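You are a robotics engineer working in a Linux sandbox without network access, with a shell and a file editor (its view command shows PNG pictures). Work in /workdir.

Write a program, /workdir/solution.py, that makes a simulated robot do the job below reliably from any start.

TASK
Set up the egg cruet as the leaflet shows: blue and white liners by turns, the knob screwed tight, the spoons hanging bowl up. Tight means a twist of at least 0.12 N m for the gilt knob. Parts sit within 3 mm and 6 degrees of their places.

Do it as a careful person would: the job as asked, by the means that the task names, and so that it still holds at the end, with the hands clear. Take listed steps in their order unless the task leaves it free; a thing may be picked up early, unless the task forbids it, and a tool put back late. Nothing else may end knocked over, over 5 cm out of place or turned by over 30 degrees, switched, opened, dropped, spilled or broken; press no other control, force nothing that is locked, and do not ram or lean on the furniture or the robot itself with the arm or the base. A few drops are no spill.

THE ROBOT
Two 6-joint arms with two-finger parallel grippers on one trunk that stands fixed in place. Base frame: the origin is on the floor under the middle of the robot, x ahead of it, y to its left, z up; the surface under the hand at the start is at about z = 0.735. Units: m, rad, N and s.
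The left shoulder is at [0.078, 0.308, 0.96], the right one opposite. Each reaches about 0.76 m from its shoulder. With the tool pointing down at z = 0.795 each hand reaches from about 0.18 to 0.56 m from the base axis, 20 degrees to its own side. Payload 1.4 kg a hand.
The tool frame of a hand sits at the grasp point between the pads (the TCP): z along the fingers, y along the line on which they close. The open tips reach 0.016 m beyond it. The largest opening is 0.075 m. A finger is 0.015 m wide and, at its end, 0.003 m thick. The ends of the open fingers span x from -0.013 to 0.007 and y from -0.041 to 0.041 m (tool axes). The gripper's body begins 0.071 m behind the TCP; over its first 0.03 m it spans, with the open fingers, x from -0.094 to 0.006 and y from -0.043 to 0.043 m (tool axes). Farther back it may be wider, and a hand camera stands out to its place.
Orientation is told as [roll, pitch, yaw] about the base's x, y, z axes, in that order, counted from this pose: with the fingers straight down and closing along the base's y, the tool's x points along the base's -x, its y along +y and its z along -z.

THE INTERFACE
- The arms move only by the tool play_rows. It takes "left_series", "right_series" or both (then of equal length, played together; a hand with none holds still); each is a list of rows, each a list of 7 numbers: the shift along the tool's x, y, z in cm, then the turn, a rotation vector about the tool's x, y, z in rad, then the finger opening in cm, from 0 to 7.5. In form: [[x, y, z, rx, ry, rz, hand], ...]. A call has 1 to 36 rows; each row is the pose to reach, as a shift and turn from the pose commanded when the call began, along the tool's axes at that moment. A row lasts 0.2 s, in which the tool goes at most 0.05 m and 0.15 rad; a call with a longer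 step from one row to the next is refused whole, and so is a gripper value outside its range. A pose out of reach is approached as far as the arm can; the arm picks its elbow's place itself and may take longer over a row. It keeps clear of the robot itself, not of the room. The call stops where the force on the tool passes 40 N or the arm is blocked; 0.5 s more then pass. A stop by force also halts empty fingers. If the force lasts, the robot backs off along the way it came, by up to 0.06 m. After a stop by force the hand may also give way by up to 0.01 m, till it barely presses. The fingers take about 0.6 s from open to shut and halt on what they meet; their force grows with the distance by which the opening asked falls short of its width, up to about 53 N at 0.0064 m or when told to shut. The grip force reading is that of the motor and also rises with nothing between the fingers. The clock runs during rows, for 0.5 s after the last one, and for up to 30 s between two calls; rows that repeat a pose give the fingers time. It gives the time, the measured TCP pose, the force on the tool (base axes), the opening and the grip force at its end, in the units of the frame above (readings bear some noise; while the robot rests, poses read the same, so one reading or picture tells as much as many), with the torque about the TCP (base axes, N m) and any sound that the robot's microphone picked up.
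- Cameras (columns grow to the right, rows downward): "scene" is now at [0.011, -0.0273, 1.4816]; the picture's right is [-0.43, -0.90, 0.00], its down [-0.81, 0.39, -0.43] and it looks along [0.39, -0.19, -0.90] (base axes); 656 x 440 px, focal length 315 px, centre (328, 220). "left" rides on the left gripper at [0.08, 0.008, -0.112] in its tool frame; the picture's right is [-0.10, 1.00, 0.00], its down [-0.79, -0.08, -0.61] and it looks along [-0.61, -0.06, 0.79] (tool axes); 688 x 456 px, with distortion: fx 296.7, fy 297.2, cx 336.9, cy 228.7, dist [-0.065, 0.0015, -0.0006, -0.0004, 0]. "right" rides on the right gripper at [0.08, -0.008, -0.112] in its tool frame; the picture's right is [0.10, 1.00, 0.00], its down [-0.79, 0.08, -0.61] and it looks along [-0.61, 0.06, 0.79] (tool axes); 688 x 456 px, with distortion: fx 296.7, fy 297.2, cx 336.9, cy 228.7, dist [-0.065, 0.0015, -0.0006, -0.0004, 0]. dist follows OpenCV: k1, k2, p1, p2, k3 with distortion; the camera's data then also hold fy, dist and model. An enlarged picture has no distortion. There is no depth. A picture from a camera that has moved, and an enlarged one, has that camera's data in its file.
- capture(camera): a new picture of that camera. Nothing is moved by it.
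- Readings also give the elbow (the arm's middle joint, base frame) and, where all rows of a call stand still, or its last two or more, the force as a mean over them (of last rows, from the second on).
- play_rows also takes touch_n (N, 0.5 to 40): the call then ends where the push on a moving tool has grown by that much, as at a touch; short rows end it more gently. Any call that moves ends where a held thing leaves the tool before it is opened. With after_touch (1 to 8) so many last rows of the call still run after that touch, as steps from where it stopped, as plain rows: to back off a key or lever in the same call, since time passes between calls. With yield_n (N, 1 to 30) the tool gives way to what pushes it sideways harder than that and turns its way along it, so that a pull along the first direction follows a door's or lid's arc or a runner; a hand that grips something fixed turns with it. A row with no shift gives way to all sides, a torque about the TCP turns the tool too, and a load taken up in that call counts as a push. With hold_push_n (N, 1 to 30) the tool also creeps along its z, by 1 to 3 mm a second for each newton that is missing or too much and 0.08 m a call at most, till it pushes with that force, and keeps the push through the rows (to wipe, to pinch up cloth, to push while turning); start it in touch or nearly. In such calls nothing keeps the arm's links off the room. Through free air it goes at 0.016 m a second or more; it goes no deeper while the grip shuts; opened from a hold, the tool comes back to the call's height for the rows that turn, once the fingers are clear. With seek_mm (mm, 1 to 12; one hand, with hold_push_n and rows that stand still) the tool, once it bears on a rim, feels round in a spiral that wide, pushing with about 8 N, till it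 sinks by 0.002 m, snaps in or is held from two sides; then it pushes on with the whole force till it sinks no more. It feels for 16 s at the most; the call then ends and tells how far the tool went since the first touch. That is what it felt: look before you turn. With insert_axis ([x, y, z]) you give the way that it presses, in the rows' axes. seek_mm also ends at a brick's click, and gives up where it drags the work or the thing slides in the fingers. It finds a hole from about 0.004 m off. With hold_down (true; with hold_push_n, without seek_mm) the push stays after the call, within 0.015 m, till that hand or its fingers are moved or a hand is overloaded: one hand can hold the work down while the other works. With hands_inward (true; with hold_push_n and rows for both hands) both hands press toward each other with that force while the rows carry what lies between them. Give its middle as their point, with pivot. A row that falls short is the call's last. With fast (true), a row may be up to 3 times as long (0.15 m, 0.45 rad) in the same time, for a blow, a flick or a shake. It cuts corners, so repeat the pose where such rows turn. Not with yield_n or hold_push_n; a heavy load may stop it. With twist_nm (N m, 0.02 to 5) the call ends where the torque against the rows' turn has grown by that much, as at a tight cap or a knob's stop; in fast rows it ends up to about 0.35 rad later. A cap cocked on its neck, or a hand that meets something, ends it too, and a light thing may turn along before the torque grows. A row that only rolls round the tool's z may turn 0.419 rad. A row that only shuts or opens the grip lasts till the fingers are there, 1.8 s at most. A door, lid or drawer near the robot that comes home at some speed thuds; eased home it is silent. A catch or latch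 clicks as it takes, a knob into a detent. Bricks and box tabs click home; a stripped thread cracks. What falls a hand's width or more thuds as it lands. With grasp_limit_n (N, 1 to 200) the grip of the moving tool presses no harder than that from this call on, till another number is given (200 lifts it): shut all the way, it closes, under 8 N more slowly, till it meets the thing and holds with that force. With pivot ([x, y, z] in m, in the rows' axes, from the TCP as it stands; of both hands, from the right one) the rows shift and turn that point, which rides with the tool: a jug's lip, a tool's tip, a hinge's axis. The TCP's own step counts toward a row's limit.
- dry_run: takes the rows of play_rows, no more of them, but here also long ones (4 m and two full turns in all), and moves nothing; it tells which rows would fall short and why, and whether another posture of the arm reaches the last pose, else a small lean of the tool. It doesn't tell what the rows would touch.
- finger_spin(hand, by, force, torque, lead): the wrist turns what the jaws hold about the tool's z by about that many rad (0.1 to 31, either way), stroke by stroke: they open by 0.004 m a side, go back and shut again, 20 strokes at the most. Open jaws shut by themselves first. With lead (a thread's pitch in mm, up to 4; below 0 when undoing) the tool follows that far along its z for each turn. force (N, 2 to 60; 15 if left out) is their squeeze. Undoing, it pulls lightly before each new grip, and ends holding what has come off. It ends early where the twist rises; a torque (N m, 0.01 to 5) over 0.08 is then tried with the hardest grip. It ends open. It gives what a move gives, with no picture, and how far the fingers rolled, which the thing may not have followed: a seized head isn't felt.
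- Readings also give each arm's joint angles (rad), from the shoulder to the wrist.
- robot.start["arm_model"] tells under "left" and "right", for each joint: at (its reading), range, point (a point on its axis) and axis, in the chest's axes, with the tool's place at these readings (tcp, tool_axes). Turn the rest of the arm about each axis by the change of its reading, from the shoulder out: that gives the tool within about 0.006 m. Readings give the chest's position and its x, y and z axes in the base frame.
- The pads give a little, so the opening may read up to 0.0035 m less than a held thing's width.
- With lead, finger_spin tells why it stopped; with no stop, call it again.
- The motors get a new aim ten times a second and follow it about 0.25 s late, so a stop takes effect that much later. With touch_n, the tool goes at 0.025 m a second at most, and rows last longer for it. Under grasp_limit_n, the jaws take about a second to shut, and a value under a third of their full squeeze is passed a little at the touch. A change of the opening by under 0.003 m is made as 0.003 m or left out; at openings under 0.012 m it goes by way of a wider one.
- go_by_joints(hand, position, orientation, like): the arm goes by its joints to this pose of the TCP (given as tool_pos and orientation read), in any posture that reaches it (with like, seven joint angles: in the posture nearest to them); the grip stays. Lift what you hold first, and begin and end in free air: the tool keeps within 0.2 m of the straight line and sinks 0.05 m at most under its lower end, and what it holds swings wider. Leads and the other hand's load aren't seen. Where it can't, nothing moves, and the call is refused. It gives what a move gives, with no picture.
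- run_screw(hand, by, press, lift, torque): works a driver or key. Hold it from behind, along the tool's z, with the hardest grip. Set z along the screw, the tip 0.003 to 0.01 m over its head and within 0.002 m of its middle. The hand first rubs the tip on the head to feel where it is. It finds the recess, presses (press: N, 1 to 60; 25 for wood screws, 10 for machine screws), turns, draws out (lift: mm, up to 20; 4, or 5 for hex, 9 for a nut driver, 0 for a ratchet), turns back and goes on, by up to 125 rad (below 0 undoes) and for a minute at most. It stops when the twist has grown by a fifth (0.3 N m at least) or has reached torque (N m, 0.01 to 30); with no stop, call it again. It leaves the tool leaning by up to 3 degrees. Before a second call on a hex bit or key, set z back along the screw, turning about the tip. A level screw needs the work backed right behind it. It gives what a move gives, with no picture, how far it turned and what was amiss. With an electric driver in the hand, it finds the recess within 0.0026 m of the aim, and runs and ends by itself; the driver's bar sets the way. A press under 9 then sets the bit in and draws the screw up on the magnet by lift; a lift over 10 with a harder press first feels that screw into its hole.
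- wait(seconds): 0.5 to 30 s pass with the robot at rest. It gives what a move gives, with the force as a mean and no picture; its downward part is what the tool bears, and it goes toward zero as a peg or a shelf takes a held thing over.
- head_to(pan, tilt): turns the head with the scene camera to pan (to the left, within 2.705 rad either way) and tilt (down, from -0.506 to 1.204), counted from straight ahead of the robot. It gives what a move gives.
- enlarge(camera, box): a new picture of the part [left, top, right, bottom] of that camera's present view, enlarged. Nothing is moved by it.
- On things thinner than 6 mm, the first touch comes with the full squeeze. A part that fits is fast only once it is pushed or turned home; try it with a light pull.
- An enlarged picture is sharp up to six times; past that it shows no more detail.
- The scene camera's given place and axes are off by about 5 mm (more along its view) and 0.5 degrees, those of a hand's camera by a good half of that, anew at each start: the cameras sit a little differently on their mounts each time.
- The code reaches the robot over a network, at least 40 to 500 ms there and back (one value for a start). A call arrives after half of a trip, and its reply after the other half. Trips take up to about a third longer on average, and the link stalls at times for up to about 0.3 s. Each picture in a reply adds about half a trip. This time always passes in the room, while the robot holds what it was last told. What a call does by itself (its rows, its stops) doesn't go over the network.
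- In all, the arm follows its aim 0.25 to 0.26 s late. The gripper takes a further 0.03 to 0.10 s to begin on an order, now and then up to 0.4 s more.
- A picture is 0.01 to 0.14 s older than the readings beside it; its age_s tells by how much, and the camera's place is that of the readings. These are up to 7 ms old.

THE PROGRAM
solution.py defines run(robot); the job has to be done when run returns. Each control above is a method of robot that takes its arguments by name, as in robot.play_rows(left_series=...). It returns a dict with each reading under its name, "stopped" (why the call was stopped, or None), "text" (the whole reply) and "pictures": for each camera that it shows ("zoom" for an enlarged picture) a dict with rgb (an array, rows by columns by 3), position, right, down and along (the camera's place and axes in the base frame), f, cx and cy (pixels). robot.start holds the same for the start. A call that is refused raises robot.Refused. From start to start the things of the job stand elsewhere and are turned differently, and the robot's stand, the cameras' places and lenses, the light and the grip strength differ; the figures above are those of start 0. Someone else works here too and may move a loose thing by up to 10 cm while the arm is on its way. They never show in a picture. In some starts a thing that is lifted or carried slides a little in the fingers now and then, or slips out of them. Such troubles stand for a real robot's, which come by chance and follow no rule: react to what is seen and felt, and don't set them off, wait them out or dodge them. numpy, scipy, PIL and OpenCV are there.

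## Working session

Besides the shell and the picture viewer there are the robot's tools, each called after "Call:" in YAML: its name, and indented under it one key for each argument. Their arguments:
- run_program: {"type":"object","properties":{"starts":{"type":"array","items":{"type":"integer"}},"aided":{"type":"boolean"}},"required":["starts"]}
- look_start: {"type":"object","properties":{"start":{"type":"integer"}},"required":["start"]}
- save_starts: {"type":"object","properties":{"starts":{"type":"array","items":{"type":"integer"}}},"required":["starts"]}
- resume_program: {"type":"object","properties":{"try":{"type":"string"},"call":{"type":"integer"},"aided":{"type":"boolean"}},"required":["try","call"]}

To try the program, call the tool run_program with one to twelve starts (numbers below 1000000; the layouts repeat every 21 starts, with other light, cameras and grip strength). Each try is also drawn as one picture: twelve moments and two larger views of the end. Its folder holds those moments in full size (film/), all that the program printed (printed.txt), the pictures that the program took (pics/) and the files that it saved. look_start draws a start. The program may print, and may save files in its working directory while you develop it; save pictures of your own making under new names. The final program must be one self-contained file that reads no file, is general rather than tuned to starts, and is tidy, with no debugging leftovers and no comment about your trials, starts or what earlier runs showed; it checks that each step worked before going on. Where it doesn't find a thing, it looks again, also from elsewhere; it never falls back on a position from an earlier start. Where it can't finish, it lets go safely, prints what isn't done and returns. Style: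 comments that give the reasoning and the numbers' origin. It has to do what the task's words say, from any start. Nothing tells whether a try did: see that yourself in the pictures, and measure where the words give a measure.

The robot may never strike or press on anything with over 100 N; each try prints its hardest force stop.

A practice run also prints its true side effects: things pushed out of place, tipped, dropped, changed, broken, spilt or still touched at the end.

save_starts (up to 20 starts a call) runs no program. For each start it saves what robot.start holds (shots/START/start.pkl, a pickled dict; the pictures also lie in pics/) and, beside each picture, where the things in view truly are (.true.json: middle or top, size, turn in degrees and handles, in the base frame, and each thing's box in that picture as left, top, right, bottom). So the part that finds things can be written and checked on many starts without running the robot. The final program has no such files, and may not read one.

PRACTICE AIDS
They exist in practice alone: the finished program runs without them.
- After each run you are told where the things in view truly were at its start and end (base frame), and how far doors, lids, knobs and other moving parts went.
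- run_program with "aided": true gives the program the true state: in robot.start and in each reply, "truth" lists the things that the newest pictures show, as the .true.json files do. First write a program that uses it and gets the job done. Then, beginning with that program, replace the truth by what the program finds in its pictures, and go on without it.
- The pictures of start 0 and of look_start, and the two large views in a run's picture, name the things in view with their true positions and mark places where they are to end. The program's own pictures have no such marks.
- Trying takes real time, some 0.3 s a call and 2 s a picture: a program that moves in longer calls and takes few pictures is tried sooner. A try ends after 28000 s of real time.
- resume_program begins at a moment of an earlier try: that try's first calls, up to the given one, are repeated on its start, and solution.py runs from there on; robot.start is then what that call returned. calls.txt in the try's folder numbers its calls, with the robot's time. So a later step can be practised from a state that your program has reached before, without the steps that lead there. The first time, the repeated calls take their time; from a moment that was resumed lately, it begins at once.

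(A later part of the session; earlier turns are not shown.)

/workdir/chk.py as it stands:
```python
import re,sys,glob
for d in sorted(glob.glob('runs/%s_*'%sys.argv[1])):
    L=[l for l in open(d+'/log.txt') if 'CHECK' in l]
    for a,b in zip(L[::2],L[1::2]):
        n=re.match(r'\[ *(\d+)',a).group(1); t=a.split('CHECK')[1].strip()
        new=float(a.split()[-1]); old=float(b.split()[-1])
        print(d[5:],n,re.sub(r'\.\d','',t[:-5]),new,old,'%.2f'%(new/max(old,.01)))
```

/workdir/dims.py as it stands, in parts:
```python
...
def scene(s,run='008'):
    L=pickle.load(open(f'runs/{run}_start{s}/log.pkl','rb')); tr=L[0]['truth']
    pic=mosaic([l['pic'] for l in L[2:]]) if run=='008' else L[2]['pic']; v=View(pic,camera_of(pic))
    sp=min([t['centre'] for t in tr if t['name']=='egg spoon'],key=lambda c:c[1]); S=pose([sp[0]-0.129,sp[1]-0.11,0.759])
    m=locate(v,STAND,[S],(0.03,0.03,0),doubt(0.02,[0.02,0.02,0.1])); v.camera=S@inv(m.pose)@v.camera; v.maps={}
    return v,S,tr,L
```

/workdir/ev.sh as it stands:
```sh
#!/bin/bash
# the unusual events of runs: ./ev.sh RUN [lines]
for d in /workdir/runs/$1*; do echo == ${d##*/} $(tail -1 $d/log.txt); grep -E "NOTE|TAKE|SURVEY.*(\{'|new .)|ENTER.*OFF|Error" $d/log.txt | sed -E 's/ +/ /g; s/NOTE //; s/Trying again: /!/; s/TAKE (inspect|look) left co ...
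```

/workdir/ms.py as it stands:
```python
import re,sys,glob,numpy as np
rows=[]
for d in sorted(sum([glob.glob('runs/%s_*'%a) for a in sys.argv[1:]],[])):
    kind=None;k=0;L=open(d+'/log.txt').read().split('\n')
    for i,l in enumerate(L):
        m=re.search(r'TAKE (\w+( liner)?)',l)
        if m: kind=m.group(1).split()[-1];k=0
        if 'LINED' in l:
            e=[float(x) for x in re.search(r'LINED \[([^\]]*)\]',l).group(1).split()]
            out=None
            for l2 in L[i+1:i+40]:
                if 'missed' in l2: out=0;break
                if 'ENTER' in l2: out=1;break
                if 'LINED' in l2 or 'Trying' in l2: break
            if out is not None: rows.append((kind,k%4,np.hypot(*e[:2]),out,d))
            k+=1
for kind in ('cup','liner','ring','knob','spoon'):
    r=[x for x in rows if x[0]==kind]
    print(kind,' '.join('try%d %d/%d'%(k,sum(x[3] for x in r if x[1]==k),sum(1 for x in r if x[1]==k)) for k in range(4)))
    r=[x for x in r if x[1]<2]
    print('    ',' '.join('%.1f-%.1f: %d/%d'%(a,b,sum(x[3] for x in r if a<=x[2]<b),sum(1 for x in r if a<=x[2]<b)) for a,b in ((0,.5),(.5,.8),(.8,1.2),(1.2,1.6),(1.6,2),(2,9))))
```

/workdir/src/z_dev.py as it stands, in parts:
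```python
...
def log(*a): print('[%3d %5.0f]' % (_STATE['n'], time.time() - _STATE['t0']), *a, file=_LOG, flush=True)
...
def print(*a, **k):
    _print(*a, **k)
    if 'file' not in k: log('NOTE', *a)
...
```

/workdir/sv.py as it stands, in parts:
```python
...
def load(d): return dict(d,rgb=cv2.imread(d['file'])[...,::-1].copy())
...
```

View /workdir/runs/032_start21/film.png

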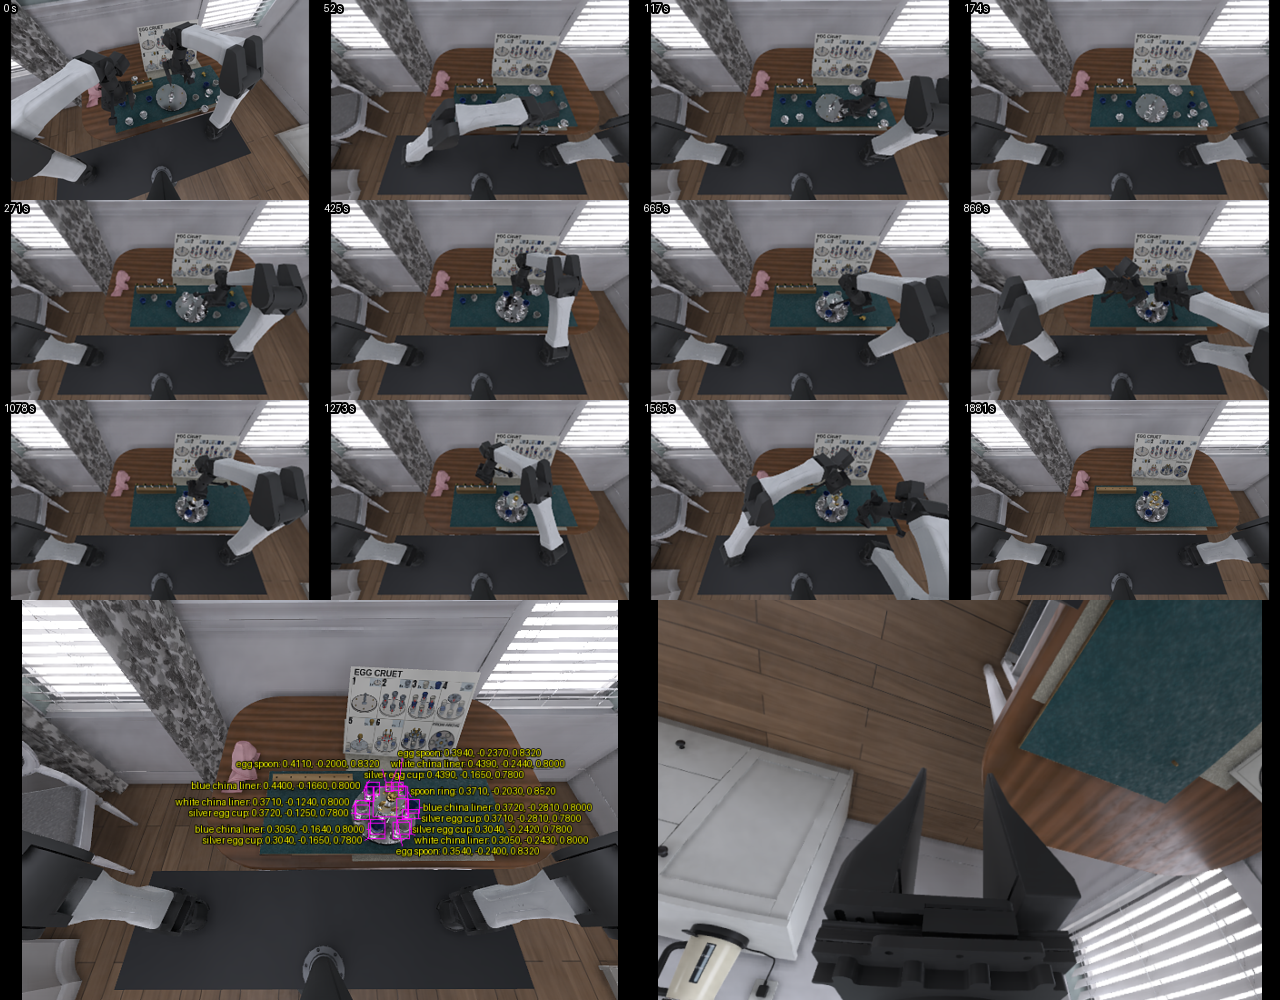

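```bash
cd /workdir; ./ev.sh 032 40 | cut -c1-140; python ms.py 032; python chk.py 032 | awk '$NF<0.88'; grep -h "NOTE wait\|tight z" runs/032_*/log.txt | sed -E 's/^\[.*\] NOTE //; s/wait //' | tr '\n' ';'
```

```text
== 032_start21 [999 1876] END
77 TAKE cup right cost 0 [ 240 -375 742] t14 y180 turn -165 pitch 15 seat
351 inspect [ 496 -510 756]
357 inspected knob [ 468 -507 762] t90 y175
362  {} new knob[ 468 -507 762] t90 y175
362 TAKE knob right cost 2 [ 468 -507 762] t90 y175 turn 180 pitch 95 RELAY
368 put down
379  {} new knob[ 310 -377 753] t86 y-91
379 inspect [ 310 -399 755]
385 inspected knob [ 303 -371 761] t91 y98
390  {} new knob[ 303 -371 761] t91 y98
390 TAKE knob right cost 0 [ 303 -371 761] t91 y98 turn 0 pitch 55 seat
412 missed
427 missed
442 missed
458 missed
459 !the knob does not go onto its seat.
468 !the knob is held so that it can't be brought to its place.
472 !the knob is held so that it can't be brought to its place.
476 put down
487  {} new knob[ 292 -376 755] t81 y-44
487 inspect [ 308 -392 759]
493 inspected knob [ 287 -376 756] t76 y-29
498  {} new knob[ 287 -376 756] t76 y-29
498 TAKE knob right cost 0 [ 287 -376 756] t76 y-29 turn 0 pitch 45 seat
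728 missed
794 !the spoon does not sit as it should.
869 missed
885 missed
900 missed
916 missed
917 !the spoon does not go onto its seat.
999 The cruet is set up.
== 032_start22 [818 1639] END
113 TAKE cup right cost 0 [ 275 -268 748] t13 y180 turn 165 pitch 10 seat
382 inspect [ 550 -322 760]
388 inspected knob [ 567 -336 768 ] t90 y12
393  {} new knob[ 567 -336 768 ] t90 y12
393 TAKE knob right cost 2 [ 567 -336 768 ] t90 y12 turn 180 pitch 80 RELAY
399 put down
410  {'knob': 1} new traces [([ 343, -188]), ([285, 323]), ([354, -92]), ([ 280, -329])]
410 inspect [ 343 -188 775]
416 inspected knob [ 357 -204 768] t89 y138
421  {} new knob[ 357 -204 768] t89 y138
421 TAKE knob right cost 0 [ 357 -204 768] t89 y138 turn 0 pitch 55 seat
444 missed
818 The cruet is set up.
== 032_start23 [762 1562] END
349 inspect [ 637 -436 766]
355 inspected knob [ 635 -423 755] t76 y-75
360  {} new knob[ 635 -423 755] t76 y-75
360 TAKE knob right cost 3 [ 635 -423 755] t76 y-75 turn -0 pitch 110 RELAY
366 put down
377  {} new knob[ 440 -385 766] t84 y-140
377 inspect [ 424 -399 769]
383 inspected knob [ 437 -385 770] t90 y48
388  {} new knob[ 437 -385 770] t90 y48
388 TAKE knob right cost 0 [ 437 -385 770] t90 y48 turn 0 pitch 55 seat
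762 The cruet is set up.
== 032_start26 [831 1606] END
177 !the cup is not where it was.
185  {} new cup[327 181 741] t0 y-0
372 inspect [ 564 -497 752]
378 inspected knob [ 550 -475 761 ] t91 y103
383  {} new knob[ 550 -475 761 ] t91 y103
383 TAKE knob right cost 2 [ 550 -475 761 ] t91 y103 turn 120 pitch 90 RELAY
390 put down
401  {} new knob[ 343 -322 750] t84 y-92
401 inspect [ 343 -344 753]
407 inspected knob [ 341 -319 758] t90 y53
412  {} new knob[ 341 -319 758] t90 y53
412 TAKE knob right cost 0 [ 341 -319 758] t90 y53 turn 0 pitch 55 seat
831 The cruet is set up.
== 032_start27 [812 1599] END
86 !the left hand was stopped on its way (stopped in row 4 (left hand): the held thing left the tool; the commanded pose is now the measured
97  {} new cup[276 209 742 ] t0 y0
121 !the cup is not where it was.
131  {} new cup[358 307 741] t0 y-0
271 missed
397 inspect [ 457 -357 755]
403 inspected knob [ 429 -363 760] t90 y160
408  {} new knob[ 429 -363 760] t90 y160
408 TAKE knob right cost 2 [ 429 -363 760] t90 y160 turn 0 pitch 85 RELAY
414 put down
425  {} new knob[ 279 -225 753] t86 y-46
425 inspect [ 295 -242 755]
431 inspected knob [ 273 -223 760] t91 y141
436  {} new knob[ 273 -223 760] t91 y141
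436 TAKE knob right cost 0 [ 273 -223 760] t91 y141 turn 0 pitch 55 seat
764 !the spoon does not sit as it should.
812 The cruet is set up.
== 032_start35 [831 1685] END
108 ENTER cup OFF [-1 -3 3] [ 0 1 -30 ] firm 0 play 0
108 !the cup does not sit as it should.
115  {} new cup[403 -61 773] t1 y-30
181 !the cup is not where it was.
192  {} new cup[434 28 753] t0 y-0
406 inspect [ 624 -414 765]
412 inspected knob [ 597 -401 773] t91 y143
417  {} new knob[ 597 -401 773] t91 y143
417 TAKE knob right cost 2 [ 597 -401 773] t91 y143 turn 180 pitch 120 RELAY
424 put down
436  {} new knob[378 71 765] t84 y45
436 inspect [394 86 768]
442 inspected knob [374 73 764] t76 y45
447  {} new knob[374 73 764] t76 y45
447 TAKE knob left cost 0 [374 73 764] t76 y45 turn 0 pitch 45 seat
831 The cruet is set up.
cup try0 37/37 try1 0/0 try2 0/0 try3 0/0
     0.0-0.5: 12/12 0.5-0.8: 16/16 0.8-1.2: 5/5 1.2-1.6: 2/2 1.6-2.0: 1/1 2.0-9.0: 1/1
liner try0 34/35 try1 2/2 try2 0/0 try3 0/0
     0.0-0.5: 15/15 0.5-0.8: 15/15 0.8-1.2: 3/3 1.2-1.6: 3/3 1.6-2.0: 0/0 2.0-9.0: 0/1
ring try0 6/6 try1 0/0 try2 0/0 try3 0/0
     0.0-0.5: 2/2 0.5-0.8: 0/0 0.8-1.2: 3/3 1.2-1.6: 1/1 1.6-2.0: 0/0 2.0-9.0: 0/0
knob try0 5/7 try1 1/2 try2 0/1 try3 0/1
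     0.0-0.5: 4/5 0.5-0.8: 2/3 0.8-1.2: 0/0 1.2-1.6: 0/1 1.6-2.0: 0/0 2.0-9.0: 0/0
spoon try0 33/35 try1 1/2 try2 0/1 try3 0/1
     0.0-0.5: 7/8 0.5-0.8: 15/16 0.8-1.2: 6/7 1.2-1.6: 3/3 1.6-2.0: 3/3 2.0-9.0: 0/0
032_start21 73 cup [ 240 -375  742] t14 y180 0.63 0.73 0.86
032_start21 804 white liner [ 453 -248  782] t0 y49 0.73 0.93 0.78
0.0 0.04;-0.01 0.03;-0.01 0.03;0.01 0.05;0.0 -0.01;0.0 0.06;-0.02 0.14;0.02 0.21;0.01 0.37;tight z 92.3;0.0 0.15;0.01 0.27;0.02 0.32;tight z 92.0;-0.02 0.13;0.0 0.24;-0.01 0.41;tight z 90.9;0.01 0.0;0.01 -0.01;-0.01 0.03;0.03 0.07;0.0 0.03;0.03 0.03;0.0 0.06;-0.04 0.05;-0.02 0.04;0.0 0.02;0.02 0.03;0.04 0.03;-0.02 0.11;0.01 0.03;0.01 0.35;0.0 0.42;tight z 92.1;0.0 0.3;0.01 0.24;tight z 92.6;-0.04 0.12;-0.01 0.2;-0.01 0.17;0.0 0.27;0.02 0.48;tight z 91.5;
```

```bash
cd /workdir; cat > show.sh <<'E'
#!/bin/bash
awk -v a=$2 -v b=$3 '{n=$0; sub(/^\[ */,"",n); n=n+0} n>=a && n<=b' /workdir/runs/$1/log.txt | sed -E 's/ +/ /g; s/^\[ ?([0-9]+) [0-9]+\]/\1/' | grep -E "${4:-.}" | cut -c1-135
E
chmod +x show.sh; ./show.sh 032_start21 390 460 "TAKE|HELD|LINED|LEFT|HELPER|ACROSS|NOTE"; echo; ./show.sh 032_start21 783 804 "spoon|ENTER|LEFT|LINED|play|ringyaw|SURVEY"; echo; ./show.sh 032_start21 845 960 "TAKE|LINED|LEFT|HELPER|NOTE|ringyaw|ENTER" | awk '/ringyaw/{printf "%s ",$4; next}{print}'
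```

```text
390 TAKE knob right cost 0.57 [ 303.6 -371.8 761.5] t91.7 y98 turn 0 pitch 55 -> [ 384. -209.5 856.5] t0.3 y1 seat
394 LEFT 0.6
398 HELPER across 0.89 far 0.28
403 #237 ACROSS 0.36 [-0. -0.1 0.1] [-0.8 1.6 -0.1]
403 HELD [1.6 0.8 0.5] [-0.5 1. -0.1] firm 0.66
409 #243 ACROSS 0.35 [-3.5 -1.8 -0.3] [-4.2 7.6 -0.4]
409 HELD [0.2 0. 0.3] [-0.5 0.1 -0.2] firm 0.73
411 LINED [-0.4 -0.6 9.7] [ 0.2 0.2 -0.2] target [-0.3 -2.3 0.4] [ 0.4 -1. -2.4]
412 LEFT 7.7
412 NOTE missed
418 #249 ACROSS 0.34 [-3.1 -1.8 0. ] [-3.2 5.9 -0.2]
418 HELD [-2.4 -1.4 -0. ] [-2.9 5.2 -0.2] firm 0.89
424 #255 ACROSS 0.38 [-3.6 -1.9 -0.4] [-3.8 7.8 -0.4]
424 HELD [-0.2 0.2 -0.1] [ 0.1 0.3 -0.4] firm 0.74
426 LINED [ 0.2 0.3 10.3] [ 0.1 0.4 -0.2] target [ 0.3 -1.7 0.8] [-0.2 -0.2 -1.1]
427 LEFT 8.9
427 NOTE missed
433 #261 ACROSS 0.37 [-3.5 -2. -0.5] [-3. 5.6 -0.3]
433 HELD [-0.1 -0. 0.1] [ 0.5 -0.3 -0.2] firm 0.68
439 #267 ACROSS 0.37 [-3.1 -1.7 -0.3] [-3.6 6.7 -0.3]
439 HELD [0.5 0.3 0. ] [-0.3 0.6 -0.2] firm 0.69
441 LINED [-0.4 -0.2 10.3] [-0.1 -0.1 0.2] target [ 1.5 -0.3 1. ] [ 0. -0.2 -0.6]
442 LEFT 8.6
442 NOTE missed
448 #273 ACROSS 0.34 [-5. -3.2 0.2] [-5.4 8. -0.1]
448 HELD [-5.1 -3.2 0.5] [-5. 7. 0.1] firm 0.78
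454 #279 ACROSS 0.33 [-0.3 0. -0.7] [-1. 2.1 -0.1]
454 HELD [ 1.3 0.9 -0.3] [ 0. 0.3 -0.1] firm 0.83
457 LINED [ 0.7 -0. 9.2] [ 0. -0.3 0.2] target [-1.8 -3.2 1.6] [-0.1 -0.1 -0.4]
458 LEFT 7.7
458 NOTE missed
459 NOTE Trying again: the knob does not go onto its seat.

783 LEFT -0.6
785 ringyaw right 2.6
787 ringyaw left 2.4
788 #469 spoon 0.73 [-0.6 0.8 0.4] [-0.2 0.5 0.1]
788 play 2.6
789 LEFT 8.0
794 ringyaw right 2.3
794 play 2.3
794 #473 spoon 0.47 [-0.2 -0. 0.1] [ 1.2 0.3 179. ]
794 NOTE Trying again: the spoon does not sit as it should.
804 ENTER spoon ok [-0.1 -0.2 -0.2] [ 0.9 -0.6 1.6] firm 0.73 play 2.3
804 SURVEY missing {} new 
804 TAKE spoon left cost 1.48 [512.8 100.4 743.2] t0.3 y0 turn -90 pitch 35 -> [ 363.9 -176.8 777.2] t0.4 y-57 seat

845 TAKE spoon right cost 1.80 [513. 50.4 743.2] t0.3 y0 turn 75 pitch 35 -> [ 367.9 -246.3 777.5] t0.4 y64 seat
849 LEFT 1.3
854 HELPER across 0.86 far 0.33
3.9 3.5 3.7 3.4 868 LINED [ 0.4 0.6 75.9] [ 0.2 -0. 0.3] target [ 1.8 -1.6 0.4] [ 0.6 -0.5 -0.4]
869 LEFT 9.9
869 NOTE missed
4.0 3.8 3.9 3.6 884 LINED [ 0.7 -0.7 76.7] [-0.1 -0.1 0.4] target [ 2.1 -3.4 0.4] [ 0.5 -0.4 -0.6]
885 LEFT 9.8
885 NOTE missed
3.8 3.5 4.2 3.7 899 LINED [-0.6 -0.3 75.6] [-0.2 0.3 -0.2] target [ 2.6 -1. 0.2] [ 0.8 -0.8 -0.8]
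900 LEFT 9.0
900 NOTE missed
4.2 3.7 4.1 3.7 915 LINED [ 1. -1.6 76.3] [-0.4 -0.4 0. ] target [ 2.5 -4.6 0.1] [ 0.6 -0.6 -0.7]
916 LEFT 9.3
916 NOTE missed
917 NOTE Trying again: the spoon does not go onto its seat.
929 HELPER across 0.89 far 0.32
3.8 3.3 4.1 3.3 941 LINED [-0.2 0.6 78.4] [ 0. 0.3 -0.2] target [-1.5 -0.2 1.4] [-0.1 -0.2 0.1]
942 LEFT -2.5
5.5 4.8 948 LEFT 3.6
8.4 953 ENTER spoon ok [-0.3 -0. -0.1] [ 0.7 -0.2 -14. ] firm 0.77 play 8.4
959 TAKE spoon right cost 1.39 [513.2 0.4 743.3] t0.3 y0 turn 0 pitch 40 -> [ 371.1 -247.7 777.5] t0.4 y69 seat
```

```bash
cd /workdir; cat > ends.py <<'E'
import sys,glob,cv2,numpy as np
ims=[]
for d in sorted(glob.glob('runs/%s_*'%sys.argv[1])):
    fs=sorted(glob.glob(d+'/pics/*.png'),key=lambda f:int(f.split('/')[-1].split('_')[0]))
    import json
    for f in fs[::-1]:
        j=json.load(open(f[:-4]+'.json')); im=cv2.imread(f)
        if j['f']>1000 and j['position'][2]>1.3: break
    im=cv2.resize(im,(656,440))[:,108:548]; cv2.putText(im,d.split('_')[-1],(5,22),0,0.7,(0,255,255),2); ims.append(im)
while len(ims)%3: ims.append(ims[0]*0)
cv2.imwrite('pics/e.png',np.vstack([np.hstack(ims[i:i+3]) for i in range(0,len(ims),3)]))
E
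python ends.py 032; ls runs/032_start21/pics | tail -4
```

```text
998_zoom.json
998_zoom.png
999_zoom.json
999_zoom.png
```

View /workdir/pics/e.png

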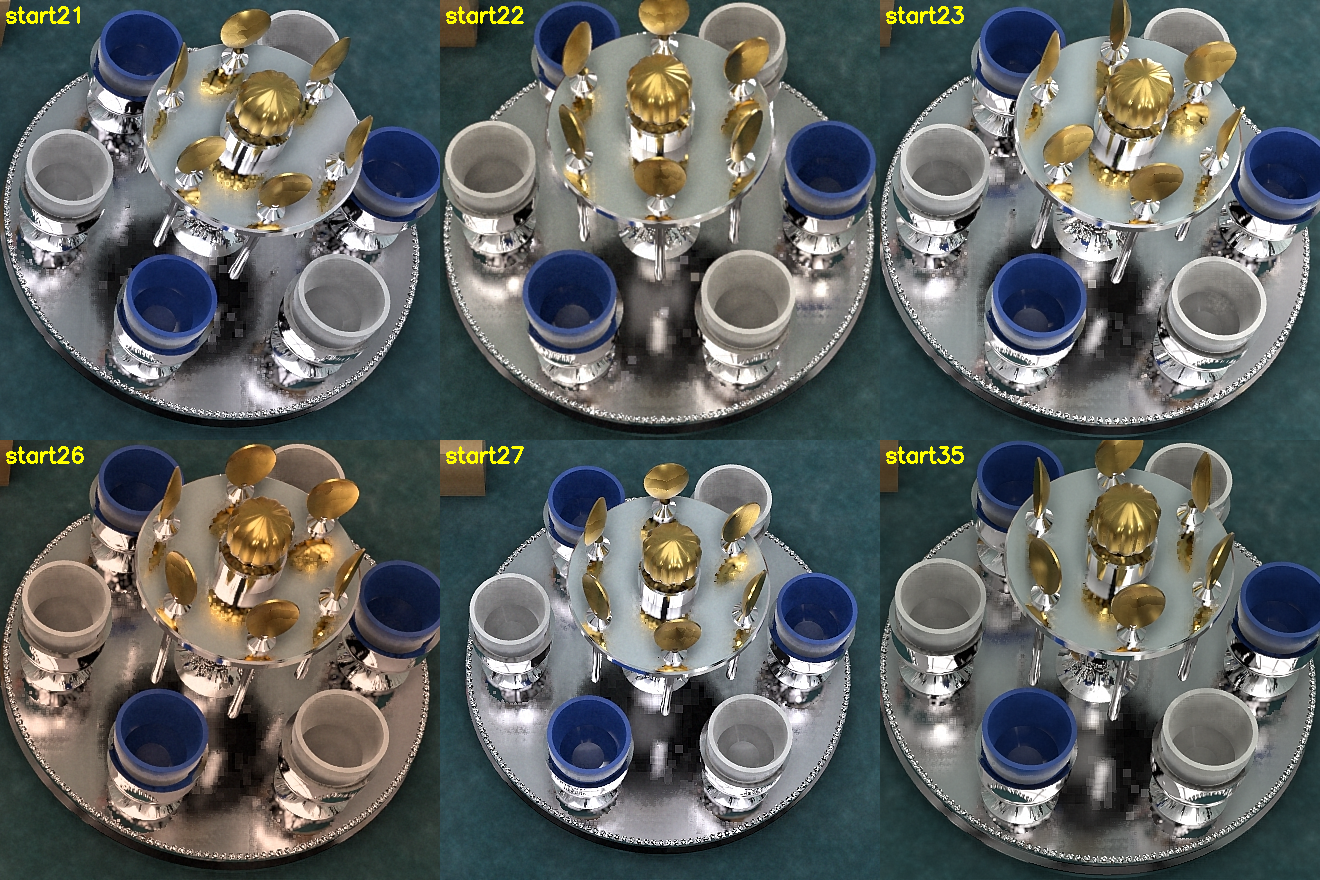

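```bash
cd /workdir; for d in runs/029_* runs/031_* runs/032_*; do echo -n "${d##*/} "; grep -E "ENTER (spoon|ring)" $d/log.txt | awk '{printf "%s ",$NF}'; echo; done; ls start0/pics; python - <<'E'
import json
j=json.load(open('/workdir/start0/pics/000_scene.json')); print({k:(v if k!='things' else v[:1]) for k,v in j.items()})
import glob
j=json.load(open(glob.glob('/workdir/shots/3/pics/*scene.true.json')[0])); print(j.keys()); print([t for t in j['things'] if 'spoon' in t['name']][:2]); print({k:v for k,v in j.items() if k!='things'})
E
```

```text
029_start10 
029_start11 
029_start13 -0.4 0.1 -0.1 -3.1 -1.0 -1.2 -4.4 
029_start16 -0.8 0.2 -0.7 0.8 -0.1 0.9 -5.0 
029_start17 -0.1 -0.2 -1.5 -3.7 -1.8 -2.1 -6.4 
029_start19 0.3 0.2 2.3 1.8 1.9 6.6 -2.0 
029_start7 0.2 -0.8 0.2 0.1 4.6 5.1 -1.6 
029_start9 0.3 0.9 1.7 1.9 2.3 1.4 -2.3 
031_start10 -0.0 1.1 -0.6 -0.3 -0.8 
031_start12 -0.0 
031_start18 0.4 1.1 -0.4 0.1 -0.1 
031_start3 0.3 -0.0 3.2 3.1 1.1 -4.6 
031_start4 0.2 1.1 2.3 3.5 6.0 
032_start21 1.2 0.9 4.1 2.3 3.4 8.4 1.3 
032_start22 1.1 -0.2 -2.9 -1.6 -2.4 -1.4 2.9 
032_start23 -0.4 0.1 1.1 0.8 1.5 2.2 0.3 
032_start26 0.7 -0.9 0.7 0.5 3.5 1.0 -2.9 
032_start27 0.0 0.2 2.1 1.3 0.9 -0.4 -2.3 
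032_start35 0.3 0.5 -0.5 -0.9 -0.3 2.2 6.2 
000_left.json
000_left.png
000_right.json
000_right.png
000_scene.json
000_scene.png
{'position': [0.011, -0.0273, 1.4816], 'right': [-0.4316, -0.9021, 0.0], 'down': [-0.8124, 0.3887, -0.4346], 'along': [0.3921, -0.1876, -0.9006], 'f': 315.2, 'cx': 328.0, 'cy': 220.0, 'age_s': 0.053}
dict_keys(['time_s', 'things'])
[{'name': 'spoon ring', 'centre': [0.545, -0.219, 0.752], 'size': [0.1, 0.1, 0.019], 'yaw': -5.0, 'tilt': 0, 'foot_top_z': [0.743, 0.762], 'box': [396, 176, 404, 195]}, {'name': 'egg spoon', 'centre': [0.499, 0.057, 0.798], 'size': [0.022, 0.012, 0.111], 'yaw': -90.0, 'tilt': 1, 'foot_top_z': [0.743, 0.854], 'box': [308, 178, 315, 190]}]
{'time_s': 0.0}
```

```bash
cd /workdir; ls pics | tr '\n' ' ' | cut -c1-900; ls runs | grep -E "^00[1-3]" | tr '\n' ' '
```

```text
a.png b.png c.png e.png mont0.png mont1.png mont2.png mont3.png r.png r1.png r2.png 
002_start1 003_start4 
```

```bash
cd /workdir; ls; wc -l src/*.py; cat mk.sh
```

```text
__pycache__
ba.pkl
ba.py
ba2.py
ba3.py
base.py
brief.py
chk.py
dev.py
dims.py
ed.py
emu.py
ends.py
ev.sh
fake.py
feas.py
fr.py
gm.py
grid.py
ids.py
kcal.py
kin.py
kmap.py
lag.pkl
mk.sh
mont.py
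ms.py
ms2.py
pics
prof.py
rec.pkl
rec.py
runs
seg.sh
sh.py
shots
shots.pkl
show.sh
solution.py
src
start0
sv.py
t1.py
t10.py
t11.py
t12.py
t13.py
t14.py
t15.py
t16.py
t17.py
t18.py
t19.py
t2.py
t20.py
t21.py
t22.py
t23.py
t24.py
t3.py
t30.py
t31.py
t32.py
t33.py
t34.py
t35.py
t36.py
t37.py
t38.py
t39.py
t4.py
t40.py
t41.py
t42.py
t43.py
t44.py
t45.py
t46.py
t47.py
t48.py
t49.py
t5.py
t50.py
t51.py
t52.py
t53.py
t54.py
t55.py
t6.py
t7.py
t8.py
t9.py
tab.py
vis.py
z_exp_screw.py
zs.py
   193 src/a_core.py
   249 src/b_shapes.py
   297 src/c_vision.py
   459 src/d_survey.py
   264 src/e_arm.py
   211 src/f_plan.py
   519 src/g_job.py
   123 src/z_dev.py
    21 src/z_exp.py
  2336 total
#!/bin/bash
cd /workdir; cat src/[a-x]_*.py > solution.py
[ "$1" = final ] || cat src/z_dev.py >> solution.py
[ "$1" = exp ] && cat src/z_exp.py >> solution.py
python -m py_compile solution.py; wc -l solution.py
```

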